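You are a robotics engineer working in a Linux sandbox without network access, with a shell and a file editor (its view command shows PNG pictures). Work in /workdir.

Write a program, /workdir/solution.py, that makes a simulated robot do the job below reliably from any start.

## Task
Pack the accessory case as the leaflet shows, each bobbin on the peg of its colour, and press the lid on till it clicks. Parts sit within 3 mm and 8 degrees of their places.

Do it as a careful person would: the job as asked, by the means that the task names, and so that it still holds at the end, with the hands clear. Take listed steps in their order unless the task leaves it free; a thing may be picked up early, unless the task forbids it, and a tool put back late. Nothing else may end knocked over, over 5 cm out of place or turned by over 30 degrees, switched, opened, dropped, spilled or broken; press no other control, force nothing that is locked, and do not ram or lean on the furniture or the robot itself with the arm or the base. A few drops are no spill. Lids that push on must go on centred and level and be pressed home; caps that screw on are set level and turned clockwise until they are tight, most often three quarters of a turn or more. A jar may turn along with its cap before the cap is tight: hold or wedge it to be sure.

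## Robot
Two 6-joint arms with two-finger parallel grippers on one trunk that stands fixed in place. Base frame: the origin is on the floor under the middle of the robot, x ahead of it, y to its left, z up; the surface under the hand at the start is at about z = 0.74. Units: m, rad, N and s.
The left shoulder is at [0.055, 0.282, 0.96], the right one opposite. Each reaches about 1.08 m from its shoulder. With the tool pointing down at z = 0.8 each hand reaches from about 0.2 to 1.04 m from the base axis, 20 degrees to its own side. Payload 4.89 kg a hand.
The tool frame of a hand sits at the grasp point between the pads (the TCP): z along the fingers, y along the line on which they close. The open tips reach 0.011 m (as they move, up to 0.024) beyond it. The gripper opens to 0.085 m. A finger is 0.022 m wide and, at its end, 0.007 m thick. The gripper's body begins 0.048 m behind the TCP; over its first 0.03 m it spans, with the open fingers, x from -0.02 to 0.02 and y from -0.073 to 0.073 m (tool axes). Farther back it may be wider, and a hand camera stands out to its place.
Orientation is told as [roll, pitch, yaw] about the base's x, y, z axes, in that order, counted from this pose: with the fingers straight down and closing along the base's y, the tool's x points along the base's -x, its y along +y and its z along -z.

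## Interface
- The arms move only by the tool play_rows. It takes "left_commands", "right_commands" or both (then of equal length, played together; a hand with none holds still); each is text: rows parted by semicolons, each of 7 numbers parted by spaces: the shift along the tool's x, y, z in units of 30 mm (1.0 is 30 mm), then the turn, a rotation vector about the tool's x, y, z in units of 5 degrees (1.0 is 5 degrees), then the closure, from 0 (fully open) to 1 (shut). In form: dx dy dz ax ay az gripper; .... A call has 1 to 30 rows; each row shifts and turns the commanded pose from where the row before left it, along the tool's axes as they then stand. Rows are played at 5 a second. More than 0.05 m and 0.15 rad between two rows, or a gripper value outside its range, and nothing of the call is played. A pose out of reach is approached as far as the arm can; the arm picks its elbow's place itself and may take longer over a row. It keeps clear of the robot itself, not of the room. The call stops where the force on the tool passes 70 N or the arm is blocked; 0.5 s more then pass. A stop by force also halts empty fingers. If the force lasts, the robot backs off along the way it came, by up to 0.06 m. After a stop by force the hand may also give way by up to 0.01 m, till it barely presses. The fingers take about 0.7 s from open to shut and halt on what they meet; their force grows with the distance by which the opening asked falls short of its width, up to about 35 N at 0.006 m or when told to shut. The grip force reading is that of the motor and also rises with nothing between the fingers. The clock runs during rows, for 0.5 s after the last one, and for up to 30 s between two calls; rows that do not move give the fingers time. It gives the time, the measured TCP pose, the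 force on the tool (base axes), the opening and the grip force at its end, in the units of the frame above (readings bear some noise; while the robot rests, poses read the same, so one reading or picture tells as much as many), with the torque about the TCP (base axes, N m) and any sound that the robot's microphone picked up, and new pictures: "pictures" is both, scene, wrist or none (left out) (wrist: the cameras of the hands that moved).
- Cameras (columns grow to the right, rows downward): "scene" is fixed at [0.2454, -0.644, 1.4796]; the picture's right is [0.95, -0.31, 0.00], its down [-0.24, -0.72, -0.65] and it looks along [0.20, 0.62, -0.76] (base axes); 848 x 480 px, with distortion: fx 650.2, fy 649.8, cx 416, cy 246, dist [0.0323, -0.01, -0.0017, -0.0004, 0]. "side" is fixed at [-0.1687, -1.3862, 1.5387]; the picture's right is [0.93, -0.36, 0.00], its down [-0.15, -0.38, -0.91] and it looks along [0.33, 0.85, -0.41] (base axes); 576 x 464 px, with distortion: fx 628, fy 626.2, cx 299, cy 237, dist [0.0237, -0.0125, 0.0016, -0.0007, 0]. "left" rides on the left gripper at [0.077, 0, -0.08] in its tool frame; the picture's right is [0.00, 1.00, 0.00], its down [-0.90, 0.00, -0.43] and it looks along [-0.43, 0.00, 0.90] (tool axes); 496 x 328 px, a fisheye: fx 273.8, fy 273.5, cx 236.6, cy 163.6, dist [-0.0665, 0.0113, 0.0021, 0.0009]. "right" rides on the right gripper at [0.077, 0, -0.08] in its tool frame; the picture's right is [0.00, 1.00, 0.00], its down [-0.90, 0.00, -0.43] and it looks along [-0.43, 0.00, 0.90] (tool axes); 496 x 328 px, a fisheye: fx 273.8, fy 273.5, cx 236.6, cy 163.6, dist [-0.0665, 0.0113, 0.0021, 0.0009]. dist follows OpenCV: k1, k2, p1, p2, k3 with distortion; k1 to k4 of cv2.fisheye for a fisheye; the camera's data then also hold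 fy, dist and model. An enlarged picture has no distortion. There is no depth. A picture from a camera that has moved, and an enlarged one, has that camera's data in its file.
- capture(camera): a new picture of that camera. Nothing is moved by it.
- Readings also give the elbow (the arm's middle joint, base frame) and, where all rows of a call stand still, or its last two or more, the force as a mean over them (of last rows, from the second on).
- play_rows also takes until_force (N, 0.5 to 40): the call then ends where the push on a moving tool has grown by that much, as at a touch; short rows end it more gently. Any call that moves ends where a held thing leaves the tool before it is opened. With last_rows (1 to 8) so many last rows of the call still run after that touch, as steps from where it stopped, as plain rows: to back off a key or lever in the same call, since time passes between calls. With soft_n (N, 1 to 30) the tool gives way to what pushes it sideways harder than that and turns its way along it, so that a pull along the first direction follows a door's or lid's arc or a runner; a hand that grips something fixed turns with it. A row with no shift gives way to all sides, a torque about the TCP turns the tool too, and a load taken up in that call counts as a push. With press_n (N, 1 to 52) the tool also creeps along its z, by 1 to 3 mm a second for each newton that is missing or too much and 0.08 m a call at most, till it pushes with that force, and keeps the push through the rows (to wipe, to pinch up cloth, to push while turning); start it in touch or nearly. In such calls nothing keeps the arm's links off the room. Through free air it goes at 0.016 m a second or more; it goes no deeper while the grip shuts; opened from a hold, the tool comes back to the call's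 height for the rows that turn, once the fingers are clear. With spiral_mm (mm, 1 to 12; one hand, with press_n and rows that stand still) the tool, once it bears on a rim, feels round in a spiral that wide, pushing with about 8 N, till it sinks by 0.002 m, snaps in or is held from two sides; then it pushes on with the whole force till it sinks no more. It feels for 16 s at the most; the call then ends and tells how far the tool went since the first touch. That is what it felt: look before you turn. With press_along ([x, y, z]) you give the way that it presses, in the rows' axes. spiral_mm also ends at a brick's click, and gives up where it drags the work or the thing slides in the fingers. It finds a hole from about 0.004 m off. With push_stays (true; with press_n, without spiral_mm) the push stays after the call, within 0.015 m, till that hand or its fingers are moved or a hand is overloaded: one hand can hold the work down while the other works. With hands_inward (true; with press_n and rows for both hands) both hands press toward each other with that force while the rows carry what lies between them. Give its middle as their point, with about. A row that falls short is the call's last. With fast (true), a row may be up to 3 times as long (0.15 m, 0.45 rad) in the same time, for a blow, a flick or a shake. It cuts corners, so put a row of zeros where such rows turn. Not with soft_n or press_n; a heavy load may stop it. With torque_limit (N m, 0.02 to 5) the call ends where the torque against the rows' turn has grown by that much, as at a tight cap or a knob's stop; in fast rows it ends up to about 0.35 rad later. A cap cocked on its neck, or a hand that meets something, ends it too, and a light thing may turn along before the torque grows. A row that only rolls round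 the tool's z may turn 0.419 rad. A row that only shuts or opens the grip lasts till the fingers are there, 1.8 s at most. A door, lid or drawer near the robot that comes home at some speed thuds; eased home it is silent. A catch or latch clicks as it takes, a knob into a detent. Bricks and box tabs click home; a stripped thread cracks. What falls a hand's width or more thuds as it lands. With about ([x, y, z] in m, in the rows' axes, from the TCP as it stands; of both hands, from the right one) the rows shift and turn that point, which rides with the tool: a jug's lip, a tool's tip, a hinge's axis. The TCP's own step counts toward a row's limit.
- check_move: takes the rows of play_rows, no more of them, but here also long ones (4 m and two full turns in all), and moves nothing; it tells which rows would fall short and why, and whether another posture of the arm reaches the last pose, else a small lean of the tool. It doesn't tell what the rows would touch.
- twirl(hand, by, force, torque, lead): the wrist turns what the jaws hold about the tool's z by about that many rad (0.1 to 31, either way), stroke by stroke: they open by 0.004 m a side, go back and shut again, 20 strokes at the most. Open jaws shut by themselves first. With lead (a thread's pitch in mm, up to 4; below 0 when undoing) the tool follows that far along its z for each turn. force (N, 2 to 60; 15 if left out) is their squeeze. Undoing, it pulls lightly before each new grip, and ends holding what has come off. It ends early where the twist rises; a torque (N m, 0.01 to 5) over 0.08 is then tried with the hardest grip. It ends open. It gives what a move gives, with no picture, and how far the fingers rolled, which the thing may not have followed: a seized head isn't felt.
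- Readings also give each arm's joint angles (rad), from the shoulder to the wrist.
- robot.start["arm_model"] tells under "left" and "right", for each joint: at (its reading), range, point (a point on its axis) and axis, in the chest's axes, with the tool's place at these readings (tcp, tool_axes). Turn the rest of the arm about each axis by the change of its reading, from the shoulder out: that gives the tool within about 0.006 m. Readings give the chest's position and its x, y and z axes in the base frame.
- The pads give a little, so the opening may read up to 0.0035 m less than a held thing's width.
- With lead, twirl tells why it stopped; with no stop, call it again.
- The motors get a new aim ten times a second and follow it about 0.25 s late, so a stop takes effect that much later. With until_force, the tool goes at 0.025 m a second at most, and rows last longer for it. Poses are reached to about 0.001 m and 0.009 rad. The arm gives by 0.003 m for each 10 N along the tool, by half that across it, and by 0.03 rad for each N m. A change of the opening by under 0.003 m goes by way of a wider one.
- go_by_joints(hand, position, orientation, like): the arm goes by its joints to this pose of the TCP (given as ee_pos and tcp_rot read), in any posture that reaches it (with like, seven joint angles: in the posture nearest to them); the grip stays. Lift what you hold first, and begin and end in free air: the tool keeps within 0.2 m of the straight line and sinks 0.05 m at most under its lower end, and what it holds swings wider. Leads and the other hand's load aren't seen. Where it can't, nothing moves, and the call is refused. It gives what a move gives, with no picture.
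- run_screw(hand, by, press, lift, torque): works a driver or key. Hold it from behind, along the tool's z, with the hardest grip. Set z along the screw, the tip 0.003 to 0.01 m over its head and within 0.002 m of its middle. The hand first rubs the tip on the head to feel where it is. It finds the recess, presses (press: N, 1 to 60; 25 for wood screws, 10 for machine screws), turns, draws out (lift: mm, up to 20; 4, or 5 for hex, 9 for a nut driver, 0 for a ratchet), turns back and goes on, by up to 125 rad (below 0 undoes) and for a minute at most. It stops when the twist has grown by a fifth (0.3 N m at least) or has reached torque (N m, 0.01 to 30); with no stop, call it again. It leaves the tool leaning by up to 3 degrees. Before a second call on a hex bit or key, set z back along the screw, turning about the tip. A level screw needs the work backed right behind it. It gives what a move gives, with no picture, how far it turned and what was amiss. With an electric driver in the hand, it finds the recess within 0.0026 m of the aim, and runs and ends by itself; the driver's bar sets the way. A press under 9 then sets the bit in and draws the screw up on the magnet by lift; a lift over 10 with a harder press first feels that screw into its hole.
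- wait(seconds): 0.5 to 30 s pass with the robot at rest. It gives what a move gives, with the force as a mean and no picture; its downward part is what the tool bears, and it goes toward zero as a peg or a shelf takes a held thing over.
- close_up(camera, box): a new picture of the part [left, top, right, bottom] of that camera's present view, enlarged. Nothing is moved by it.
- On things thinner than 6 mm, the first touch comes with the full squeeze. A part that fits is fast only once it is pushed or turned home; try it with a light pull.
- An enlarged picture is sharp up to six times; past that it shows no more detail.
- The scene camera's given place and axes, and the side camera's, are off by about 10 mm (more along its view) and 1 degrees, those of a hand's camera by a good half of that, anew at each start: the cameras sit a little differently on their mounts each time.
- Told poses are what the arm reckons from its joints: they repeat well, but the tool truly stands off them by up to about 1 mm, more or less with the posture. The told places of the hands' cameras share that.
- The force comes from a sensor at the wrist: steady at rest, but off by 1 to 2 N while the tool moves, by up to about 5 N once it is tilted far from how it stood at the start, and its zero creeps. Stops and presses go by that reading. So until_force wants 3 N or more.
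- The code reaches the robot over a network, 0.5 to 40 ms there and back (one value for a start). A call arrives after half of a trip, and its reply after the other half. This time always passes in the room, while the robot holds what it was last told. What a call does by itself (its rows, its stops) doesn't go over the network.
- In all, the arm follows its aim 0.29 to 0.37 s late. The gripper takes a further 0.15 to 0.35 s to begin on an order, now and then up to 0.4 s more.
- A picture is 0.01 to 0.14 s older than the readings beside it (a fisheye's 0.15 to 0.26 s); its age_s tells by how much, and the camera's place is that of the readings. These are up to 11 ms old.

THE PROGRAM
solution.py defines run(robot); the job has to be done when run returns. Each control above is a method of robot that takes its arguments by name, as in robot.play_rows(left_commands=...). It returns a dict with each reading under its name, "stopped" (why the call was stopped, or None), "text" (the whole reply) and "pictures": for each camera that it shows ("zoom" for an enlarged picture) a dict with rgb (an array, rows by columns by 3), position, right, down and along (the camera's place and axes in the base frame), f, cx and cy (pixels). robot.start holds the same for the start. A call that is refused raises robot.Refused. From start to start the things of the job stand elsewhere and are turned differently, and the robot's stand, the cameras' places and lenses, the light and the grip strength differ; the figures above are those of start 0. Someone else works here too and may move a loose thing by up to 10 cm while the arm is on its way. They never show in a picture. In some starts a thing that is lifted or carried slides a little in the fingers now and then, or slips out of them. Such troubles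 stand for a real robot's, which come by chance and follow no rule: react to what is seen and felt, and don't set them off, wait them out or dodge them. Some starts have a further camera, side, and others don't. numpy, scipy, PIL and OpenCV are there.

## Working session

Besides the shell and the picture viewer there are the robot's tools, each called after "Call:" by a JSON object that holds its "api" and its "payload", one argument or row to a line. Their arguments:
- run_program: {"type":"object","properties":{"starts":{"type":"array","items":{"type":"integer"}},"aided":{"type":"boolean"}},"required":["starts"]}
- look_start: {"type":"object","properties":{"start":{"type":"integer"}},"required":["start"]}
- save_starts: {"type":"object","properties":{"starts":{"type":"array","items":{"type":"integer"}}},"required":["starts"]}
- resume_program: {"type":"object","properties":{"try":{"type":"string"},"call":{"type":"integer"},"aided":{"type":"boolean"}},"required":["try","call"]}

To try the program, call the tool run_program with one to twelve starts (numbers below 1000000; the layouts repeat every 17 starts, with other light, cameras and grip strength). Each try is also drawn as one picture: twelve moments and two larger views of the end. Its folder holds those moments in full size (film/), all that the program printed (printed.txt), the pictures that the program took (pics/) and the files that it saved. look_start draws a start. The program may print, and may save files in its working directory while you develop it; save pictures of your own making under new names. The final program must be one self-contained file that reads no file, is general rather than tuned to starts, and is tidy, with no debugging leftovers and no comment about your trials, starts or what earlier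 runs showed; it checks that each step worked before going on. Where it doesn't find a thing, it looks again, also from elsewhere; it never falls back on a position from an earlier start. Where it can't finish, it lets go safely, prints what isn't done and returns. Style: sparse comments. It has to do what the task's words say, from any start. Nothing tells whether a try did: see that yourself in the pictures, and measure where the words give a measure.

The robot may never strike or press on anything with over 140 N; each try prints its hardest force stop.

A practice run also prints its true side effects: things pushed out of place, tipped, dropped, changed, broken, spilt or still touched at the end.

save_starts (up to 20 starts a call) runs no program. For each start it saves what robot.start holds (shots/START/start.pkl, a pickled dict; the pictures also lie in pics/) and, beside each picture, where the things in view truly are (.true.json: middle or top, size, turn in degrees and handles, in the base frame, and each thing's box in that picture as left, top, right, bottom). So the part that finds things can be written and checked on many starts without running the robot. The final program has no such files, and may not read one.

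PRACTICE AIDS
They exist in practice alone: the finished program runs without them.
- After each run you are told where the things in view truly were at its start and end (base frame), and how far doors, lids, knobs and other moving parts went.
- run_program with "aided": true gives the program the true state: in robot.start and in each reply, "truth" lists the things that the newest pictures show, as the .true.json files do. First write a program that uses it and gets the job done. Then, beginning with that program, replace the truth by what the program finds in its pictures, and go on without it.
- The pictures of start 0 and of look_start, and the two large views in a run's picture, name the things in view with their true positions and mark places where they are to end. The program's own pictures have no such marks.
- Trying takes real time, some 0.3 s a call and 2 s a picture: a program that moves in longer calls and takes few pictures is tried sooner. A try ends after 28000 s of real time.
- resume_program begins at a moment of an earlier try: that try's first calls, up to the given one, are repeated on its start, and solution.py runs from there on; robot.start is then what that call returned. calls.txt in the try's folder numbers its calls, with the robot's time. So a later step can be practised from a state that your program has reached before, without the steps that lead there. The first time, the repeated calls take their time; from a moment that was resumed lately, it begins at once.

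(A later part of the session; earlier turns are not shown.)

```bash
cd /workdir; cat src/d_room.py
```

```text
# ---------------------------------------------------------------- what stands where

class Room:
    """Height maps, 1 mm a cell: of the bare ground, and of all that a hand must keep off."""

    CORNER, CELLS = np.array([-0.75, -0.85]), (1400, 1750)

    def __init__(self):
        self.bare = np.full(self.CELLS, TABLE * MM, 'f4')
        self.draw(self.bare, BENCH, HERE)
        self.fixtures = self.bare.copy()
        for shape in (FITTINGS, WALL):
            self.draw(self.fixtures, shape, HERE)
        self.leaflet, self.things, self.widened = [], [], {}
        self.heights = np.full_like(self.bare, (TABLE + PAGE[:, 2].max()) * MM)
        self.move_case(HERE)

    def move_case(self, T):
        """Stands the case on the board at T, with all that is in it."""
        for thing in self.things:
            if thing.at is not None and self.is_over_case(thing.at):
                thing.at = flattened(T) @ inv(self.case) @ thing.at
        self.case, self.ground = flattened(T), self.bare.copy()
        self.draw(self.ground, TRAY, self.case)
        for outline in POCKETS:
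            cells = np.stack(self.cells(carry(self.case, outline * MM))[::-1], 1).astype('i4')
            cv2.fillPoly(self.ground, [cells], -6 * MM)
            cv2.polylines(self.ground, [cells], True, -6 * MM, 2)

    def is_over_case(self, T):
        return (np.abs((inv(self.case) @ T)[:2, 3]) < TRAY.corners.max(0)[:2]).all()

    def cells(self, points):
        index = np.rint((points[..., :2] - self.CORNER) / MM).astype(int)
        return tuple(np.clip(index[..., k], 0, self.CELLS[k] - 1) for k in (0, 1))

    def draw(self, heights, shape, T, grown=0.0):
        for (corners, _), planes in zip(shape.solids, shape.planes):
            (i0, i1), (j0, j1) = ((max(k.min() - 8, 0), k.max() + 8)
                                  for k in self.cells(carry(T, corners * MM)))
            window = heights[i0:i1, j0:j1]
            x, y = self.CORNER[:, None, None] + (np.indices(window.shape).T + (i0, j0)).T * MM
            top, bottom = np.full(window.shape, 9.0), np.full(window.shape, -9.0)
            for a, b, c, d in planes @ inv(T):
                z = (grown - a * x - b * y - d) / (c if abs(c) > 1e-6 else 1e-6)
                if c > -1e-6:
                    top = np.minimum(top, z)
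                else:
                    bottom = np.maximum(bottom, z)
            np.maximum(window, np.where(bottom <= top, top, -9), out=window)

    def others(self, part):
        return [thing for thing in self.things if thing is not part and thing.at is not None]

    def refresh(self, without=None):
        self.heights, self.widened = self.fixtures.copy(), {}
        for shape in (TRAY, PEGS):
            self.draw(self.heights, shape, self.case)
        for thing in self.others(without):
            self.draw(self.heights, thing.body, thing.at, 0 if thing.is_sharp else 3 * MM)

    def room_under(self, points, margin):
        """The least height of the points over all that is within margin (mm) of them."""
        if margin not in self.widened:
            self.widened[margin] = cv2.dilate(self.heights, np.ones((2 * margin + 1,) * 2, 'u1'))
        return (points[..., 2] - self.widened[margin][self.cells(points)]).min(-1)

    def gap(self, part, T):
        """How far the part would float over the ground."""
        points = carry(T, part.body.skin)
        return np.partition(points[:, 2] - self.ground[self.cells(points)], 3)[3]

    def rested(self, part, T):
        """The pose in which the part would come to rest from T, without sliding."""
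        centre, R = part.body.centroid, T[:3, :3]
        points, at = part.hull - centre, carry(T, centre)
        for size in np.array([5, 5, 5, 2.5, 2.5, 1.2, 0.6, 0.3]) * DEG:
            turns = Rotation.from_rotvec(np.vstack([np.zeros(3), ring(size, 0, n=12)])).as_matrix() @ R
            placed = points @ turns.transpose(0, 2, 1) + at
            lifts = (self.ground[self.cells(placed)] - placed[..., 2]).max(1)
            best = (lifts + 0.001 * size * (np.arange(13) > 0)).argmin()
            R, at = turns[best], at + Z * lifts[best]
        return pose(at - R @ centre, R)

    def blockers(self, without=None):
        return self.leaflet + [(thing.shape, thing.at) for thing in self.others(without)]

    def screens(self, part):
        """All that may hide the part."""
        return [*self.blockers(part), (INSERT, self.case), (FITTINGS, HERE)]

    def props_up(self, part, T):
        """Whether the part at T touches a peg or another thing, on which it may lean."""
        points = carry(T, part.hull)
        props = [(PEGS, self.case), (FITTINGS, HERE), *((thing.body, thing.at) for thing in self.others(part))]
        return any(shape.distance(carry(inv(place), points)).min() < MM for shape, place in props
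                   if norm(carry(place, shape.middle) - T[:3, 3]) < shape.radius + part.body.radius)

    def free_spots(self):
        """Open places on the board, the roomiest first."""
        free = np.abs(self.heights - BOARD * MM) < 0.1 * MM
        space = cv2.distanceTransform(free.astype('u1'), cv2.DIST_L2, 3)
        for _ in range(3):
            i, j = np.unravel_index(space.argmax(), space.shape)
            if space[i, j] > 25:
                yield self.CORNER + np.array([i, j]) * MM
            cv2.circle(space, (int(j), int(i)), 90, 0, -1)


def spread(tools, points):
    return points @ tools[:, :3, :3].transpose(0, 2, 1) + tools[:, None, :3, 3]


# ---------------------------------------------------------------- finding things

GOOD, SURE, FAIR, FAINT = 0.7, 0.58, 0.45, 0.3


def find_case(view, others=()):
    """Finds the pattern of the case's pockets in the view and fits the case to it."""
    cell, half = 3 * MM, 110
    middle = view.on_level(view.size / 2, 0)
    x, y = (np.indices((2 * half + 1,) * 2) - half) * cell
    picture = read(view.smooth.min(2), view.project(middle + np.dstack([x, y, 0 * x])))
    best = (0.0, None)
    for turn in np.arange(120) * 3 * DEG:
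        pattern = np.full((91, 91), 0.6, 'f4')
        for outline, shade in [(TRAY.solids[0][0], 0.2), (TRAY.solids[1][0], 1),
                               *((outline, 0.2) for outline in POCKETS)]:
            corners = (carry(spin(Z, turn), outline * MM)[:, 1::-1] / cell + 45) * 16
            cv2.fillConvexPoly(pattern, cv2.convexHull(corners.astype('i4')), shade, shift=4)
        scores = cv2.matchTemplate(picture, cv2.blur(pattern, (2, 2), anchor=(0, 0)), cv2.TM_CCOEFF_NORMED)
        _, score, _, (j, i) = cv2.minMaxLoc(scores)
        if score > best[0]:
            best = score, pose(middle + (i + 45 - half, j + 45 - half, 0) * np.full(3, cell), Z * turn)
    return Fit([view], CASE, best[1], (6, 6, 4, 3, 2, 1, 1, 0.5), others, belief(best[1], 0.03, 0.1), 500)


def white_balance(view, case):
    """Gains that make the board round the case, and the insert, grey."""
    border = np.vstack([block(np.arange(-60, 61, 10), (-118, -105, 105, 118), (-5,)),
                        block((-85, -68, 20, 68, 85), np.arange(-100, 101, 10), (-5,))])
    samples = read(view.rgb, view.project(carry(case, border * MM))[None])[0] + 1.0
    samples = samples[samples.max(1) <= max(245, np.median(samples.max(1)))]
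    return 1 / np.median(samples / samples.mean(1, keepdims=True), axis=0)


def ring_colours(views):
    colours = ('yellow', 'blue', 'red')
    fits = {(colour, y): sum(read(view.mask(colour), view.project(ring(11.5, 0, RING_X, y) * MM)[None]).mean()
                             for view in views) for colour in colours for y in RING_YS}
    order = max(itertools.permutations(RING_YS), key=lambda ys: sum(map(fits.get, zip(colours, ys))))
    return dict(zip(colours, order))


def find_leaflet(views):
    """The leaflet's pose, from the step from white paper to what is around it; None if unseen."""
    up = unit(PAGE[3] - PAGE[0])
    sides = [(y * Y, -up) for y in np.linspace(-190, 190, 14)]
    sides += [(s * 210 * Y + h * up, s * Y) for s in (1, -1) for h in np.linspace(15, 150, 7)]
    inner, outer = (np.array([p + k * 9 * out for p, out in sides]) * MM for k in (-1, 1))
    places = block(np.arange(90, 400, 7), np.arange(-400, 400, 10), (TABLE,)) * MM
    papers = [cv2.dilate(view.smooth.min(2), np.ones((3, 3), 'u1')) for view in views]
    best = (0.0, None)
    for turn in np.arange(-45, 46, 2.5) * DEG:
        score = 0
        for view, paper in zip(views, papers):
            a, b = (places[:, None] + carry(spin(Z, turn), points) for points in (inner, outer))
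            step = read(paper, view.project(a)) / (read(paper, view.project(b)) + 0.01)
            score = score + (ramp(step, 1.1, 1.6) * view.within(b)).mean(1) / len(views)
        if score.max() > best[0]:
            best = score.max(), pose(places[score.argmax()], Z * turn)
    if best[0] < 0.4:
        return None
    return Fit(views, LEAFLET, best[1], (8, 5, 3), prior=belief(best[1], (0.01, 0.01, 1e-4), (1e-3, 1e-3, 0.03))).T


def likely_places(view, part, room):
    """Points where the view shows something of the part's colour, each with its plainness."""
    points, pixels, shown = view.plan
    cue = read(view.mask(part.colour), pixels)
    board = cv2.dilate(room.ground[room.cells(points)], np.ones((3, 3))) > (TABLE + 1) * MM
    if part.colour == 'white' and (board & shown).any():
        paleness = read(view.smooth.min(2), pixels) * 200 + 5
        usual = np.where(board & shown, paleness, np.median(paleness[board & shown]))
        lighter = ramp(paleness / cv2.medianBlur(usual.clip(0, 255).astype('u1'), 41), 1.05, 1.3)
        level = room.ground[room.cells(view.on_level(pixels, 0))] > -0.5 * MM
        flat = cv2.erode(level.astype('u1'), np.ones((5, 5))) * cv2.erode(cue, np.ones((3, 3)))
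        shaded = 4 * flat * ramp(norm(np.gradient(np.log(paleness)), axis=0), 0.02, 0.1)
        cue[board] *= np.where(cv2.dilate(level.astype('u1'), np.ones((3, 3))), shaded, lighter)[board]
    corners = cv2.cornerMinEigenVal(read(view.tones.sum(2), pixels), 11)
    table = cv2.erode((((read(view.mask('wood'), pixels) > 0.9) | board) & shown).astype('u1'), np.ones((5, 5)))
    for outline in sorted(cv2.findContours(table, cv2.RETR_EXTERNAL, cv2.CHAIN_APPROX_SIMPLE)[0],
                          key=cv2.contourArea)[-1:]:
        cv2.fillConvexPoly(table, cv2.convexHull(outline), 1)
    cue = cv2.GaussianBlur(cue * shown * np.maximum(table, 0.1).astype('f4'), (0, 0), 0.17 * part.shape.radius / MM)
    cue *= 0.1 + ramp(np.sqrt(corners.clip(0)), 0.01, 0.04)
    peaks = (cue == cv2.dilate(cue, np.ones((7, 7)))) & (cue > 0.03)
    points, strengths = view.on_level(pixels[peaks], BOARD * MM + part.height), cue[peaks]
    for shape, place in [(INSERT, room.case), *((thing.body, thing.at) for thing in room.others(part))]:
        behind = carry(inv(place), points + 0.1 * (points - view.eye))
        strengths[shape.hides(behind, carry(inv(place), view.eye))] *= 0.25
    return list(zip(strengths, points))


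def guesses(view, part, point, room, count):
    """The poses near a point whose templates suit the view best."""
    reach = int(part.shape.radius / MM) + 3
    slack = reach * 2 // 3
    patch = view.patch(point, reach + slack)
    gx, gy = (cv2.Sobel(patch.tones, -1, *order, scale=0.25) for order in ((1, 0), (0, 1)))
    way = (gx + 1j * gy) ** 2
    strength = ramp(np.sqrt(np.abs(way).sum(2)), 0.02, 0.12)
    way = np.angle(way.sum(2)) / 2
    cues = [cv2.dilate((strength * np.sin(way - k * np.pi / 8) ** 6).astype('f4'), np.ones((2, 2), 'u1'))
            for k in range(8)]
    cues += [patch.mask(colour) if colour in part.shape.colours else cues[0] for colour in CUES]
    windows = np.lib.stride_tricks.sliding_window_view(np.array(cues), (2 * slack + 1,) * 2, (1, 2))
    ranked = []
    for R, channels, columns, rows, weights in part.templates:
        scores = np.tensordot(weights.astype('f4'), windows[channels, rows + reach, columns + reach], 1)
        ranked.append((scores.max(), patch.camera[:3, :3] @ R, np.unravel_index(scores.argmax(), scores.shape)))
    ranked.sort(key=lambda entry: -entry[0])
    ranked = [(score - 0.08 * norm(part.righting(pose(turn=R))), R, at) for score, R, at in ranked[:150]]
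    chosen = []
    for _, R, (row, column) in sorted(ranked, key=lambda entry: -entry[0]):
        T = pose(point, R)
        for _ in range(3):
            T[:3, 3] = patch.on_level(np.array([column, row]) + reach, T[2, 3] - room.gap(part, T))
        if all(np.greater(part.apart(T, other), (6 * MM, 28 * DEG)).any() for other in chosen):
            chosen.append(T)
        if len(chosen) == count:
            break
    return chosen


Sighting = namedtuple('Sighting', 'merit T')


def best_of(sightings):
    return max(sightings, key=lambda sighting: sighting.merit, default=Sighting(0.0, None))


def judge(fit, part, room):
    """The fit's score, less for a pose that is hidden, unsteady, upside down or inside another thing."""
    skin = carry(fit.T, part.shape.skin[::9])
    shown = max(view.shows(skin, room.blockers(part)).mean() for view in fit.views)
    shift, turn = part.apart(room.rested(part, fit.T), fit.T)
    doubt = 0.15 * ramp(turn, 2 * DEG, 15 * DEG) + 0.15 * ramp(shift, MM, 8 * MM) + 0.4 * ramp(shift, 0.01, 0.04)
    doubt += 0.3 * ramp(turn, 5 * DEG, 15 * DEG) * ramp(norm(part.righting(fit.T)), 35 * DEG, 55 * DEG)
    if doubt > 0.05 and len(fit.views) > 1 and room.props_up(part, fit.T):
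        doubt = 0.05 + 0.1 * doubt
    doubt += 0.15 * (max((fit.T @ F)[2, 2] for F in part.flips) < -0.5)
    inside = max(((thing.shape.distance(carry(inv(thing.at), skin)) < 0).mean() for thing in room.others(part)),
                 default=0)
    return Sighting(fit.score * ramp(shown, 0.2, 0.7) * ramp(inside, 0.5, 0.1) * (1 - doubt), fit.T)


def settle(views, part, T, room):
    """Fits the part near T, both freely and held to a rest on the ground."""
    others, eye = room.screens(part), views[0].eye
    T = Fit(views[:1], part.shape, T, (3, 2, 2), others, belief(T, (0.02, 0.02, 0.006), 0.3)).T
    free = Fit(views, part.shape, T, (3, 2, 1, 1, 0.5), others, belief(T, 0.02, 0.3))
    for reaches in ((2, 2), (1, 1, 0.5)):
        rest = room.rested(part, T)
        rest[:3, 3] = eye + (T[:3, 3] - eye) * (rest[2, 3] - eye[2]) / (T[2, 3] - eye[2])
        held = Fit(views, part.shape, rest, reaches, others, belief(rest, (0.02, 0.02, MM), (DEG, DEG, 0.3)))
        T = held.T
    return best_of(judge(fit, part, room) for fit in (held, free))


def sight(views, part, room, places=10):
    """The best sighting of the part in any of the views, first tried where it is thought to be."""
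    leads = sorted((lead for view in views for lead in likely_places(view, part, room)), key=lambda lead: -lead[0])
    points, tried = [point for _, point in leads], []
    known = best = best_of([])
    if part.at is not None:
        points, known = [part.at[:3, 3], *points], settle(views[::-1], part, part.at, room)
    for point in points if known.merit < GOOD else ():
        if all(norm(point - other) > part.shape.radius for other in tried):
            tried.append(point)
            near = [view for view in views if view.shows(point[None] + 0.01 * Z)[0]]
            near.sort(key=lambda view: np.abs(view.project(point) / view.size - 0.5).max())
            for T in guesses(near[0], part, point, room, 7) if near else ():
                best = best_of([best, settle(near[:3], part, T, room)])
        if len(tried) >= places or best.merit > GOOD:
            break
    return best if best.merit > known.merit + 0.04 else known


def sight_held(view, part, held):
    """Fits a part between the pads, where it may have slid or swung. The view is in tool axes."""
    def fit(T, shift, turn, reaches):
        return Fit([view], part.shape, T, reaches, most=300,
                   prior=belief(T, (shift, 0.4 * MM, shift), (0.04, turn, 0.04)))

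    def credit(fit):
        return fit.score - 0.2 * part.apart(fit.T, held)[1]

    firm = fit(held, 0.7 * MM, 0.04, (2, 1.5, 1, 1, 0.5, 0.5))
    loose = fit(held, 5 * MM, 0.3, (4, 3, 2, 1.5, 1, 1, 0.5, 0.5))
    if max(firm.score, loose.score) < GOOD:
        pinch = pose((0, 0, 0.018))
        starts = [pose((x * MM, 0, z * MM)) @ pinch @ spin(Y, turn * DEG) @ inv(pinch) @ held
                  for x, z, turn in itertools.product((-6, 0, 6), (-3, 3, 9), (-35, -15, 0, 15, 35))]
        loose = max(loose, *(fit(T, 5 * MM, 0.3, (4, 3, 2, 1, 1, 0.5)) for T in starts), key=credit)
    shift, turn = part.apart(loose.T, firm.T)
    slid = (shift > 1.8 * MM or turn > 4 * DEG) and credit(loose) > credit(firm) + 0.02
    return loose if slid else firm


def sight_case(view, room, others):
    """The pose in which a close view shows the case, near where it last was; None if it is gone."""
    def fit(T, reaches, most):
        prior = belief(flattened(T), (3 * MM, 3 * MM, MM), (0.004, 0.004, 0.02))
        return Fit([view], shown, T, reaches, prior=prior, most=most)

    shown = copy.copy(CASE_CLOSE_UP)
    points, out = shown.edges[:, :3], np.cross(shown.edges[:, 3:6], Z) * shown.edges[:, 13:]
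    plain = [view.shows(carry(room.case, points + aside * MM * out), others) for aside in (-0.5, 0, 0.5)]
    facing = (unit(carry(inv(room.case), view.eye) - points) * unit(Z - out)).sum(1) > 0.05
    shown.edges = shown.edges[np.all(plain, axis=0) & (facing | (points[:, 2] > -0.5 * MM))]
    starts = [room.case, *(pose(step) @ room.case for step in ring(3.5 * MM, 0, n=6))]
    rough = max((fit(T, (2.5, 2, 1), 400) for T in starts), key=lambda fit: fit.score)
    fine = fit(rough.T, (1, 0.5, 0.5), 900)
    return fine.T if fine.score > FAIR and is_near(fine.T, room.case, 5 * MM, 3 * DEG) else None
```

```bash
cd /workdir; cat src/f_plan.py; cat dev/log.py; cat dev/x_tip.py; cat dev/tr.sh; cat dev/show.py; ls runs | tail -20
```

```text
# ---------------------------------------------------------------- choosing how to hold and carry

SPARE, LEAST_SPARE, RESTAGING = 7, 3, 2
HOVER, LEAST_ROOM, MOST_DROP = 0.032, 0.7 * MM, 3 * MM
Move = namedtuple('Move', 'arm lying grasp width opening stage')


def tightness(room, tools, width, placing, spare=SPARE):
    """A cost for how little room the hand has in each pose; infinite where it doesn't fit."""
    tips, body = hand_points(width, spare)
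    costs = np.full(len(tools), np.inf)
    for rows in np.array_split(np.arange(len(tools)), len(tools) // 1000 + 1):
        points = spread(tools[rows], tips)
        lack = LEAST_ROOM - room.room_under(points, 1)
        fits = lack < (MOST_DROP if placing else 0)
        rows, points, lack = rows[fits], points[fits], lack[fits]
        drop = np.maximum(lack, 0)
        near, wide = (room.room_under(points, margin) + drop for margin in (3, 10))
        above = room.room_under(spread(tools[rows], body), 10)
        cost = (200 * drop + (0.1 if placing else 0.6) * ramp(lack, -2 * MM, 0) + 0.8 * ramp(near, 0, -3 * MM)
                + 0.25 * ramp(wide, 0, -3 * MM) + 0.4 * ramp(above, 12 * MM, 4 * MM))
        costs[rows] = np.where(above > 4 * MM, cost, np.inf)
    return costs


def pose_costs(room, arms, tools, widths, placing, spare=SPARE):
    """For each arm and tool pose, how poor that pose is for picking or for placing."""
    tilt = np.arccos(np.clip(-tools[:, 2, 2], -1, 1))
    costs = np.full((len(arms), len(tools)), np.inf)
    rows = np.flatnonzero(tilt < 68 * DEG)
    for cost, arm in zip(costs, arms):
        cost[rows] = arm.effort(tools[rows]) + arm.effort(backed(tools[rows])) + arm.shunned(tools[rows])
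    for width in np.unique(widths):
        rows = np.isfinite(costs).any(0) & (widths == width)
        costs[:, rows] += tightness(room, tools[rows], int(width), placing, spare)
    if placing:
        eyes = (tools @ MOUNT)[:, :3, 3] - tools[:, :3, 3]
        costs += 0.15 * (unit(tools[:, :2, 3]) * eyes[:, :2]).sum(1) / 0.077 + 0.15
    return costs + (1.5 if placing else 0.6) * tilt ** 2


def grasp_costs(room, arms, part, T, placing, spare=SPARE):
    """Costs by arm, grasp and twin of the part's pose."""
    grasps, widths, _ = part.grasps
    tools = part.twins(T)[None] @ grasps[:, None]
    costs = pose_costs(room, arms, tools.reshape(-1, 4, 4), widths.repeat(tools.shape[1]), placing, spare)
    return costs.reshape(len(arms), *tools.shape[:2])


def on_board(part, T):
    return raised(T, BOARD * MM - carry(T, part.body.corners)[:, 2].min())


def stages(room, part):
    """Poses in which the part can be put down on the board to be taken anew."""
    found = []
    for spot, up in itertools.product(room.free_spots(), part.rests + part.leans):
        for turn in np.arange(1 if part.is_round and abs(up[2]) > 0.99 else 8) * 45 * DEG:
            T = on_board(part, pose((*spot, 0), Z * turn) @ swing(up, Z))
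            if (room.room_under(carry(T, part.body.skin), 4) > -MM
                    and all(np.greater(part.apart(T, other), (0.01, 0.1)).any() for other in found)):
                found.append(T)
    return found


def approach_is_free(room, tool, width, placing, spare=SPARE):
    tools = np.array([backed(tool, by) for by in np.arange(0, STAND_OFF, 0.006)])
    return np.isfinite(tightness(room, tools, width, placing, spare)).all()


def staging_costs(room, arms, part, targets, seats):
    """For each stage, the costs by arm and grasp of the way to the seat that begins there."""
    downs, ups = [], []
    for T in targets:
        turn = part.righting(T)
        table = grasp_costs(room, arms, part, T, False).min(2)
        downs.append(table + part.grasps[2] + RESTAGING)
        if norm(turn) > 5 * DEG:
            table = grasp_costs(room, arms, part, on_board(part, nudged(T, np.r_[0, 0, 0, turn])), False).min(2)
        ups.append(table)
    rests = []
    for _ in range(3):
        best = np.min([seats, *rests], axis=0)
        rests = [down + (up + best).min() for down, up in zip(downs, ups)]
    return rests


def moves(room, arms, part, penalties):
    """Next moves for the part, the best first: to its seat, or to a stage on the way there."""
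    grasps, widths, poor = part.grasps
    roomy, tight = (grasp_costs(room, arms, part, part.at, False, spare) for spare in (SPARE, LEAST_SPARE))
    picks = np.minimum(roomy, tight + 5) + np.array(penalties)[:, None, None]
    seats = grasp_costs(room, arms, part, room.case @ part.seat, True).min(2) + poor
    targets, rests = [None], [seats]
    if (picks + seats[..., None]).min() > 3.5:
        targets += stages(room, part)
        rests += staging_costs(room, arms, part, targets[1:], seats)
    totals, choices = picks + np.min(rests, axis=0)[..., None], np.argmin(rests, axis=0)
    twins = part.twins(part.at)
    for index in np.argsort(totals, axis=None)[:1000]:
        arm, grasp, twin = np.unravel_index(index, totals.shape)
        tool, width = twins[twin] @ grasps[grasp], int(widths[grasp])
        least = SPARE if np.isfinite(roomy[arm, grasp, twin]) else LEAST_SPARE
        if (np.isfinite(totals.flat[index]) and np.isfinite(arms[arm].shunned(tool[None])[0])
                and approach_is_free(room, tool, width, False, least)):
            spare = next((s for s in (14, 10) if approach_is_free(room, tool, width, False, s + 4)), least)
            yield Move(arms[arm], twins[twin], grasps[grasp], width, min(width + spare, OPEN),
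                       targets[choices[arm, grasp]])


def placings(room, arm, target):
    """Tool poses that bring the arm's load to the target, with their costs, the best first."""
    (part, held), width = arm.load, arm.held_width
    tools = part.twins(target) @ inv(held)
    costs = pose_costs(room, [arm], tools, np.full(len(tools), width), True)[0]
    costs += [0.05 * norm(difference(tool, arm.aim)[3:]) for tool in tools]
    return [(costs[k], tools[k]) for k in np.argsort(costs)
            if np.isfinite(costs[k]) and approach_is_free(room, tools[k], width, True)]
# ---- development logging
import pickle, time, traceback, sys
LOG, TRACE, JOB, DEPTH, BRIEF = [], [], [], [0], []
np.set_printoptions(suppress=True, precision=1, linewidth=200)
_picture = Arm.picture


def say(*a):
    t = max(arm.reply['t'] for arm in JOB[0].arms) if JOB else 0
    TRACE.append('%6.1f %s%s' % (t, '  ' * DEPTH[0], ' '.join(str(x) for x in a)))


def pp(T):
    return 'None' if T is None else '%s z%s' % (T[:3, 3] * 1e3, (T[:3, 2] * 100).round().astype(int))


def dd(A, B):
    d = difference(A, B)
    return '%smm %sdeg' % (d[:3] * 1e3, d[3:] / DEG)


def _logged_picture(self, box):
    view = _picture(self, box)
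    f, names = sys._getframe(1), []
    while f and len(names) < 14:
        names.append(f.f_code.co_name)
        f = f.f_back
    LOG.append(dict(side=self.side, by=[n for n in names if n != 'wrapped'], png=cv2.imencode('.png', view.rgb)[1], f=view.f, centre=view.centre,
                    camera=view.camera, tool=self.tool, width=self.width, case=self.frame, tray=self.room.case, mount=self.mount,
                    balance=self.balance, t=self.reply['t'], leaflet=[T for _, T in self.room.leaflet],
                    things={p.name: p.at for p in self.room.things}, part=getattr(JOB[0], 'current', None), fits=[],
                    load=self.load and (self.load[0].name, self.load[1])))
    say('pic', len(LOG) - 1, self.side)
    return view


Arm.picture = _logged_picture


def wrap(owner, name, before=None, after=None):
    inner = owner[name] if isinstance(owner, dict) else getattr(owner, name)

    def wrapped(*a, **k):
        if before:
            say(name, before(*a, **k))
            DEPTH[0] += 1
        try:
            r = inner(*a, **k)
        except Exception as e:
            if not getattr(e, 'told', 0):
                e.told = 1
                say('!!', name, repr(e))
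                if name not in ('travel',):
                    BRIEF.append('%s:%s' % (getattr(JOB[0], 'current', '')[-8:], str(e)[-40:]))
            raise
        finally:
            DEPTH[0] -= bool(before)
        if after:
            text = after(r, *a, **k)
            if text:
                say('->', name, text)
        return r
    if isinstance(owner, dict):
        owner[name] = wrapped
    else:
        setattr(owner, name, wrapped)


def mark(name, T):
    if T is not None and LOG:
        LOG[-1]['fits'].append((name, T))
    return ''


def _pack(job, part):
    job.current = part.name
    return part.name


def _play(r, arm, path, still=0, **o):
    if r or o:
        return '%s | %s | at %s F%s w%.1f | %s' % (o, r, arm.tool[:3, 3] * 1e3, np.array(arm.reply[arm.side + '_ft_force']), arm.width,
                                                 [l for l in arm.reply['text'].splitlines() if not l.startswith(('left_', 'right_', 't:', 'chest'))] if r or 'press_n' in o else '')


G = globals()
wrap(Job, '__init__', after=lambda r, job, robot: JOB.append(job))
wrap(Job, 'pack', _pack)
wrap(Job, 'locate', lambda job, part, *a: part.name)
wrap(Job, 'lower')
wrap(Job, 'press_lid')
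wrap(Job, 'strays', lambda job: '', lambda r, job: str([p.name for p in r]))
wrap(Job, 'recover', lambda job: '')
wrap(Job, 'review', lambda job, part: '')
wrap(Job, 'find_case_again', lambda job: '')
wrap(Job, 'pick', lambda job, part: pp(part.at))
wrap(Job, 'approach', after=lambda m, job, part: '%s w%d %s tool %s' % (m.arm.side, m.width, 'seat' if m.stage is None else 'STAGE ' + pp(m.stage), pp(m.lying @ m.grasp)))
wrap(Job, 'place', lambda job, stage: pp(stage))
wrap(Job, 'align', after=lambda r, job, target, tool: dd(r, tool) + ' goal ' + pp(r))
wrap(Job, 'is_seated', after=lambda r, job, part, T: '%s %s %s' % (r, part.name, dd(part.nearest(T, job.room.case @ part.seat), job.room.case @ part.seat)))
wrap(Arm, 'calibrate', lambda arm: arm.side, lambda r, arm: 'case %s mount %s' % (pp(arm.frame), dd(arm.mount, MOUNT)))
wrap(Arm, 'travel')
wrap(Arm, 'play', after=_play)
wrap(Arm, 'grip', after=lambda r, arm, o: 'asked %.1f width %.1f force %.1f' % (o, arm.width, arm.reply[arm.side + '_grip_force']))
wrap(G, 'sight', after=lambda r, views, part, room, **k: '%s n%d merit %.2f %s' % (part.name, len(views), r.merit, pp(r.T)) + mark(part.name, r.T))
wrap(G, 'sight_held', after=lambda r, view, part, held: 'score %.2f %s' % (r.score, dd(r.T, held)) + mark(part.name, JOB[0].arm.tool @ r.T))
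wrap(G, 'sight_case', after=lambda r, view, room, others: ('UNSEEN' if r is None else dd(r, HERE)) + mark('case', r))
_fit = Fit.__init__


def _logged_fit(self, views, shape, T, *a, **k):
    _fit(self, views, shape, T, *a, **k)
    who = sys._getframe(1).f_code.co_name
    if who in ('pick', 'is_seated'):
        say(who, 'fit score %.2f %.2f' % (self.edge_score, self.score), dd(self.T, T), mark(JOB[0].current, self.T))


Fit.__init__ = _logged_fit
_run = run


def run(robot):
    t0 = time.process_time()
    try:
        _run(robot)
    except Exception:
        say(traceback.format_exc())
        print(traceback.format_exc()[-500:])
    job = JOB[0]
    print('t %.0f cpu %.0f' % (max(a.reply['t'] for a in job.arms), time.process_time() - t0), '; '.join(BRIEF)[:400])
    open('trace.txt', 'w').write('\n'.join(TRACE) + '\n')
    pickle.dump(dict(log=LOG, arms={a.side: (a.frame, a.mount, a.balance) for a in job.arms},
                     leaflet=[T for _, T in job.room.leaflet], seats={p.name: p.seat for p in job.parts},
                     things={p.name: p.at for p in job.room.things}), open('log.pkl', 'wb'))
# practice only: some parts are first laid on their side or upside down
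_moves, TIPS = moves, {}


def moves(room, arms, part, penalties):
    if not TIPS:
        deep = int(arms[0].frame[0, 3] * 1e5) % 2
        TIPS.update({'spool stopper': [(0.82, 0, -0.57), -Z][:1 + deep], 'buttonhole slide': [Y, -Z][:2 - deep], 'cleaning brush': [Y],
                     'tape measure': [X, -Z][:1 + deep], 'red bobbin': [X], 'copper thimble': [(1, 0, -0.12), -Z][:2 - deep]})
    if not TIPS.get(part.name):
        yield from _moves(room, arms, part, penalties)
        return
    up = unit(np.array(TIPS[part.name].pop(0), float))
    say('TIP', part.name, up)
    grasps, widths, poor = part.grasps
    picks = grasp_costs(room, arms, part, part.at, False)
    for lift in (0, 4, 8):
        targets = [raised(on_board(part, pose((*spot, 0), Z * k * 45 * DEG) @ swing(up, Z)), lift * MM) for spot in room.free_spots() for k in range(8)]
        totals = np.array([picks + (grasp_costs(room, arms, part, T, False).min(2) + poor)[..., None] for T in targets])
        if totals.min() < 5:
            break
    else:
        say('NO TIP')
        yield from _moves(room, arms, part, penalties)
        return
    twins = part.twins(part.at)
    for index in np.argsort(totals, axis=None)[:200]:
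        target, arm, grasp, twin = np.unravel_index(index, totals.shape)
        width = int(widths[grasp])
        if np.isfinite(totals.flat[index]) and approach_is_free(room, twins[twin] @ grasps[grasp], width, False):
            yield Move(arms[arm], twins[twin], grasps[grasp], width, min(width + 7, OPEN), targets[target])
#!/bin/bash
# usage: tr.sh run from to
awk -v a=${2:-0} -v b=${3:-99999} '$1+0>=a && $1+0<=b' runs/$1/trace.txt | grep -v ' pic ' | sed -E "s/ +/ /g; s/\[ /[/g; s/ \]/]/g; s/stopped in row [0-9]+ \((left|right) hand\): //g; s/the force on the tool changed by as much as was asked; the commanded pose now lies on the row's line, as far along as the tool got/TOUCH/g; s/\| \[.*TOUCH.*//; s/'press_along': \[[^]]*\],? ?//; s/\"(left|right) joints allow[^\"]*\",? ?//g; s/-> //" | grep -v "play {'until_force': 5} | None" | cut -c1-${4:-200}
# show.py RUN i j k ... : logged pictures with their fits
exec(open('/workdir/dev/load.py').read())
D=load('runs/'+sys.argv[1]);L=D['log']
P={p.name:p.shape for p in [case_lid(),*packing_list(dict(yellow=12,blue=48,red=84))]};P['case']=CASE
idx=[int(a) for a in sys.argv[2:] if a.isdigit()] or [i for i,e in enumerate(L) if sys.argv[2] in e['by'][:5] and (len(sys.argv)<4 or sys.argv[3] in str(e['part']))]
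ims=[]
for i in idx[:24]:
    e=L[i];v=toview(e);s=(400 if len(idx)>4 else 700)/max(v.size)
    ims.append(overlay(v,[(P[n],T) for n,T in e['fits'][-3:] if 'raw' not in sys.argv],s,'%d t%.0f %s %s'%(i,e['t'],e['by'][1],e['part'])))
sheet(ims,'view/a.png',4 if len(idx)>4 else 2)
013_start45
013_start46
013_start50
014_start51
014_start53
014_start56
014_start58
014_start60
014_start66
015_start51
015_start53
015_start56
015_start60
016_start51
017_start38
017_start42
017_start45
017_start46
017_start51
017_start60
```

```bash
cd /workdir; cat src/c_things.py
```

```text
# ---------------------------------------------------------------- the things of the job

TABLE, BOARD = -28, -15
RING_X, RING_YS = -6, (12, 48, 84)
POST_X, POST_YS = -130, (-20, 40, 100)
POCKETS = [ring(22.7, -1.2, 44, 72, n=24),
           pocket(44, (-94.7, 3), (-71.2, 10.6), (-21.4, 10.6)),
           pocket(-6, (-87.7, 8.6), (-28.4, 8.6)),
           pocket(-48, (-9.7, 10.6), (57.6, 10.6)),
           pocket(-48, (-100.7, 4.7), (-74, 6.7), (-23.4, 6.7))]
MARKS = [*((outline, True) for outline in POCKETS),
         *((ring(r, 0, RING_X, y), r > 10) for y in RING_YS for r in (9, 13.95))]
CASE = Shape(marks=MARKS, step=2.5)
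CASE_CLOSE_UP = Shape(marks=MARKS + [(chamfer(outline), True) for outline in POCKETS], step=2.5)
TRAY = Shape((block((-75, 75), (-110, 110), (BOARD, -6)), None),
             (block((-71.8, 71.8), (-106.8, 106.8), (-6, 0)), None), step=20)
INSERT = Shape(TRAY.solids[1], step=20)
PEGS = Shape(*((lathe((2.75, 0), (2.75, 9), x=RING_X, y=y, n=8), None) for y in RING_YS),
             (lathe((2.75, 0), (2.75, 12), x=44, y=16, n=8), None),
             (lathe((7.2, 0), (6.2, 10), (4.5, 12.8), x=-48, y=84, n=12), None), step=20)
BENCH = Shape((block((-195, 105), (-310, 310), (TABLE, BOARD)), None),
              *((lathe((7, BOARD), (7, -7), x=POST_X, y=y, n=12), None) for y in POST_YS),
              *((block((46, 74), (y - 5, y + 5), (BOARD, -11)), None) for y in (232, 268)), step=50)
FITTINGS = Shape(*((lathe((2.5, -7), (2.5, 0), x=POST_X, y=y, n=8), None) for y in POST_YS),
                 *((block((x - 2.5, x + 2.5), (y - 5, y + 5), (BOARD, -7)), None)
                   for x in (48.8, 71.2) for y in (232, 268)), step=20)
PAGE = np.array([(0, 210, 0), (0, -210, 0), (145, -210, 265), (145, 210, 265)], float)
LEAFLET = Shape((np.vstack([PAGE, PAGE[:2] + 190 * X]), None), step=8)
WALL = Shape((block((-750, 650), (725, 890), (TABLE, 1500)), None), step=500)
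STAND = Shape((block((-100, 175), (-550, 550), (700, 805)), None), step=200)

HERE = np.eye(4)
PAD_PLACES = list(itertools.product((0, -6, 6), (3, 4.5, 6, 9))) + [(0, 1.3)]


def fingertip(width):
    """How far the tips reach beyond the TCP, in mm."""
    return np.sqrt(57.15 ** 2 - (width / 2 - 5.7) ** 2) - 32.85


@cache
def pads(width, step=1.5):
    tip, arc = fingertip(width), np.linspace(0, 90, 4) * DEG
    profile = [*zip(7 + 4 * np.cos(arc), tip - 4 + 4 * np.sin(arc)), (11, tip - 37.5)]
    pad = np.array([(s * x, width / 2 + y, z) for x, z in profile for y in (0, 6.5) for s in (1, -1)])
    return Shape((pad, 'black'), (pad * [1, -1, 1], 'black'), step=step)


@cache
def fingers(width):
    y, tip = width / 2, fingertip(width)
    back = np.vstack([block((-7, 7), (y + 6, y + 10), (tip - 42, tip - 5)),
                      block((-7, 7), (y + 6, y + 14), (tip - 42, tip - 9))])
    return Shape(*pads(width).solids, (back, None), (back * [1, -1, 1], None), step=6)


@cache
def palm(width):
    y, tip = width / 2, fingertip(width)
    link = np.vstack([block((-18, 18), (y + 1, y + 29), (tip - 50, tip - 42)),
                      block((-20, 20), (y / 2, 73), (-95, -50))])
    return Shape((link, None), (link * [1, -1, 1], None),
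                 (block((-20, 20), (-45, 45), (-95, -48)), None),
                 (lathe((38, -150), (38, -85), n=10), None),
                 (block((-56, -32), (-17, 17), (-120, -78)), None), step=22)


CAMERA_BOX = Shape((block((55, 97), (-19, 19), (-120, -78)), None), step=14)


@cache
def hand_points(width, spare):
    """Points on the fingers, shut to the width and opened by spare, and on the rest of the hand."""
    wide = min(width + spare, 85)
    tips = [fingers(w) for w in {width, wide}]
    outline = np.vstack([*(shape.corners for shape in tips), *(thinned(shape.skin, 6 * MM) for shape in tips)])
    return outline, thinned(np.vstack([palm(wide).corners, palm(wide).skin, CAMERA_BOX.skin]), 12 * MM)


class Part:
    """A loose thing: its model, its seat in the case and the ways it can be held and can lie.

    entry is the height over the seat at which it first meets the case. holds are (point, closing
    axis, width in mm) and, for a makeshift, a cost. rests are its own axes that can point up;
    set down with one of its leans pointing up, it tips upright by itself.
    """

    def __init__(self, name, shape, colour, seat, entry, holds, rests, leans=(), flip=None,
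                 is_round=True, body=None):
        self.name, self.shape, self.colour, self.seat = name, shape, colour, seat
        self.entry, self.holds, self.is_round = entry * MM, holds, is_round
        self.body = body or shape
        self.flips = [HERE] if flip is None else [HERE, spin(flip, np.pi)]
        self.rests, self.leans = ([F[:3, :3] @ unit(np.array(up)) for up in ups for F in self.flips]
                                  for ups in (rests, leans))
        self.hull = thinned(self.body.skin, max(1.5 * MM, self.body.radius / 40))
        self.height = max(5 * MM, -self.body.corners[:, 2].min() * (body is not None))
        self.at, self.is_sharp = None, False

    def twins(self, T):
        """Poses that look the same as T."""
        if not self.is_round:
            return np.array([T @ F for F in self.flips])
        count = 24
        if abs(T[2, 2]) < 0.999:
            T = T @ spin(Z, np.arctan2(T[2, 1], T[2, 0]))
            count = 24 if abs(T[2, 2]) > 0.8 else 2
        return np.array([T @ F @ spin(Z, 2 * np.pi * k / count)
                         for F in self.flips for k in range(count)])

    def nearest(self, goal, T):
        """The twin of the goal that is the least turn away from T."""
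        options = [goal @ F for F in self.flips]
        if self.is_round:
            options = [pose(G[:3, 3], (swing(T[:3, 2], G[:3, 2]) @ T)[:3, :3]) for G in options]
        return min(options, key=lambda G: norm(difference(G, T)[3:]))

    def apart(self, A, B):
        """Shift and turn between two poses, whichever twins they are."""
        step = difference(self.nearest(A, B), B)
        return norm(step[:3]), norm(step[3:])

    def righting(self, T):
        """The turn that brings T to the nearest way of lying."""
        up = T[2, :3]
        rests = [np.r_[norm(r[:2]) * unit(up[:2] + 1e-9), r[2]] for r in self.rests]
        rest = max(rests if self.is_round else self.rests, key=lambda r: r @ up)
        return rotvec(swing(T[:3, :3] @ rest, Z))

    @cached_property
    def grasps(self):
        """Tool poses in the part's frame, their widths (mm) and how poor each hold is."""
        found = []
        for (point, closing, width, *cost), side, turn, (across, depth) in itertools.product(
                self.holds, (1, -1), np.arange(24) * 15 * DEG, PAD_PLACES):
            z = spin(closing, turn)[:3, :3] @ np.roll(closing, 1)
            R = np.c_[np.cross(side * closing, z), side * closing, z]
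            tool = pose((np.array(point) - R @ (across, 0, fingertip(width) - depth)) * MM, R)
            points = carry(tool, np.vstack([fingers(width + 3).skin, palm(width + 3).skin]))
            points = points[norm(points - self.body.middle, axis=1) < self.body.radius + MM]
            if self.body.distance(points).min(initial=1) > 0.6 * MM:
                poor = sum(cost) + 1.5 / depth + 2 * (depth < 2) + 0.03 * abs(across) + 0.005 * width
                found.append((tool, width, poor))
        return tuple(map(np.array, zip(*found)))

    @cached_property
    def templates(self):
        """For each way it may face a camera: the turn, and pixels with their cues and weights."""
        shape, found = self.shape, []
        blank = View(dict(rgb=np.zeros((201, 201, 3)), f=300, cx=100, cy=100), HERE, 1)
        count = int(2 * np.pi * shape.radius / (4.5 * MM))
        for polar in (np.arange(9) + 0.5) * 20 * DEG:
            around = 1 if self.is_round else round(16 * np.sin(polar))
            for k in range(around):
                toward = (spin(Z, 2 * np.pi * k / around) @ spin(Y, polar))[:3, 2]
                if (self.flips[-1][:3, :3] @ toward - toward) @ (0.01, 0.1, 1) > 1e-6:
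                    continue
                T = pose(0.3 * Z) @ swing(toward, -Z)
                edges, _ = visible_edges(blank, shape, T, (), 80)
                spots = visible_spots(blank, shape, T, (), 40)
                cues = np.array([8 + CUES.index(shape.colours[int(i)]) for i in spots[:, 6]])
                spots, cues = spots[cues > 8], cues[cues > 8]
                share = np.bincount(cues)[cues] ** -0.5
                weights = np.r_[np.full(len(edges), 0.6 / len(edges)), 0.4 * share / max(share.sum(), 1)]
                for turn in np.arange(count) * 2 * np.pi / count:
                    U = spin(Z, turn) @ T
                    pixels = blank.project(carry(U, np.vstack([edges[:, :3], spots[:, :3]]))) - 100
                    along = edges[:, 3:6] @ U[:2, :3].T
                    bins = np.round(np.arctan2(along[:, 1], along[:, 0]) * 8 / np.pi).astype(int) % 8
                    found.append((U[:3, :3], np.r_[bins, cues], *pixels.round().astype(int).T, weights))
        return found


CUES = [None, 'white', 'black', *HUES]


def at_mm(*place, turn=(0, 0, 0)):
    return pose(np.array(place) * MM, turn)


def bobbin(colour, y):
    shape = Shape((lathe((10.25, -5.8), (10.25, -4.75)), colour),
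                  (lathe((9.65, -4.75), (9.65, 4.75)), colour),
                  (lathe((10.25, 4.75), (10.25, 5.8)), colour),
                  (lathe((3.58, 5.8), (3.58, 5.82), n=16), None),
                  (lathe((3.58, -5.8), (3.58, -5.82), n=16), None))
    return Part(f'{colour} bobbin', shape, colour, at_mm(RING_X, y, 5.85), 9,
                [((0, 0, 0.5), Y, 20), ((0, 0, 0), Z, 12), ((0, 0, 4.5), Y, 20, 2), ((6, 0, 0), Z, 12, 1)],
                [Z, X], flip=X)


def packing_list(ring_ys):
    """The parts in the leaflet's order; ring_ys tells where the ring of each colour is."""
    dropper = Shape((lathe((10.03, -35.5), (10.03, -27.7)), 'yellow'),
                    (lathe((10.03, -27.7), (10.03, 0.4)), None),
                    (lathe((10.03, 0.4), (10.03, 9.5), (6, 14.5)), 'yellow'),
                    (lathe((6, 14.5), (6, 20.3), (2, 35.5)), 'red'))
    stopper = Shape((lathe((15.2, -8.5), (16, -7.7), (16, -5.3), (15.2, -4.5)), 'white'),
                    (lathe((6.93, -4.5), (6.93, 7.7), (6.25, 8.5)), 'white'),
                    (lathe((3.05, 8.5), (3.05, 8.52), n=16), 'black'),
                    (lathe((3.05, -8.5), (3.05, -8.52), n=16), 'black'))
    tape = Shape((lathe((20.5, -8.5), (22, -7), (22, 7), (20.5, 8.5), n=40), 'purple'),
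                 (lathe((17.05, 8.5), (17.05, 8.6)), 'white'), step=2)
    tube = Shape((lathe((7.2, -29), (8, -28.2), (8, 28.2), (7.2, 29)), 'green'))
    brush = Shape((block((-38, 11.8), (-6, 6), (-7.45, 7.45), 2.5), 'orange'),
                  (block((11.8, 20.7), (-4.4, 4.4), (-5, 5)), None),
                  (block((20.7, 38), (-3.6, 3.6), (-5, 5)), 'black'))
    ticks = [(pocket(x, (y - 2, 0.45), (y + 2, 0.45), z=-0.85), True)
             for x in (-26, -21, -16, -11, 11, 16, 21, 26) for y in (-7, 7)]
    slide = Shape((block((-33.1, 33.1), (-10.05, 10.05), (-8.3, -0.85)), 'white'),
                  (block((-5.8, 5.8), (-9.3, 9.3), (-0.85, 8.3)), None),
                  (block((-22, 22), (-3.85, 3.85), (-0.85, -0.83)), None),
                  (block((-22, 22), (-3.85, 3.85), (-8.32, -8.3)), None), marks=ticks, grain=0.5)
    thimble = Shape((lathe((9.4, -9.75), (9.4, -7.85)), 'orange'),
                    (lathe((8.6, -7.85), (7.4, 7.05), (5, 9.75)), 'orange'))
    quarter = 90 * DEG
    return [
        Part('oil dropper', dropper, 'yellow', at_mm(44, -57.8, 4, turn=X * quarter), 6,
             [((0, 0, -12), Y, 20), ((0, 0, -3), Y, 20), ((0, 0, 0), Z, 71)], [Z, X]),
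        Part('spool stopper', stopper, 'white', at_mm(44, 16, 8.5), 12,
             [((0, 0, 3), Y, 14), ((0, 0, -6.5), Y, 32), ((0, 0, 0), Z, 17)],
             [Z, -Z, (0.82, 0, -0.57)], leans=[(1, 0, 1)]),
        Part('tape measure', tape, 'purple', at_mm(44, 72, 2.5), 6,
             [((0, 0, 3), Y, 44), ((0, 0, -3), Y, 44), ((0, 0, 0), Z, 17)], [Z, X, -Z]),
        *(bobbin(colour, ring_ys[colour]) for colour in ('yellow', 'blue', 'red')),
        Part('needle tube', tube, 'green', at_mm(-6, -58, 2, turn=X * quarter), 6,
             [((0, 0, 0), Y, 16), ((0, 0, 0), Z, 58), ((0, 0, 18), Y, 16, 1), ((4, 0, 0), Z, 58, 1)],
             [X, Z], flip=X),
        Part('cleaning brush', brush, 'orange', at_mm(-48, -62, 1.5, turn=-Z * quarter), 6,
             [((-8, 0, 3.5), Y, 12), ((-24, 0, 3.5), Y, 12), ((-8, 3, 0), Z, 15), ((-24, 3, 0), Z, 15),
              ((0, 0, 0), X, 76), ((0, 1, 3.5), X, 76), ((0, 3.5, 2.1), X, 76)],
             [Z, Y], flip=X, is_round=False),
        Part('buttonhole slide', slide, 'white', at_mm(-48, 24, 2.3, turn=Z * quarter), 6,
             [((0, 0, 4.5), Y, 19), ((0, 0, -3), X, 66), ((0, 0, 0), Z, 17), ((0, 0, -5), Y, 20, 1),
              ((20, 0, -4), Y, 20, 1.5), ((21, 7, -4.5), Z, 7, 1.5), ((-21, 7, -4.5), Z, 7, 1.5)],
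             [Z, Y, -Z], leans=[(0, 0.6, 0.8)], flip=Z, is_round=False),
        Part('copper thimble', thimble, 'orange', at_mm(-48, 84, 9.75), 13,
             [((0, 0, 0), Y, 17), ((0, 0, 0), Z, 20), ((4, 0, 0), Z, 20, 1)], [Z, (1, 0, -0.12), -Z])]


def case_lid():
    handle = (block((-27.9, 27.9), (-6.9, 6.9), (-7, 7), 2.9), 'teal')
    body = Shape(handle, (block((-110, 110), (-75, 75), (-42, -7)), None), step=4)
    return Part('case lid', Shape(handle), 'teal', at_mm(0, 0, 35.4, turn=Z * 90 * DEG), 6,
                [((0, 0, 0.5), Y, 14)], [Z], flip=Z, is_round=False, body=body)
```

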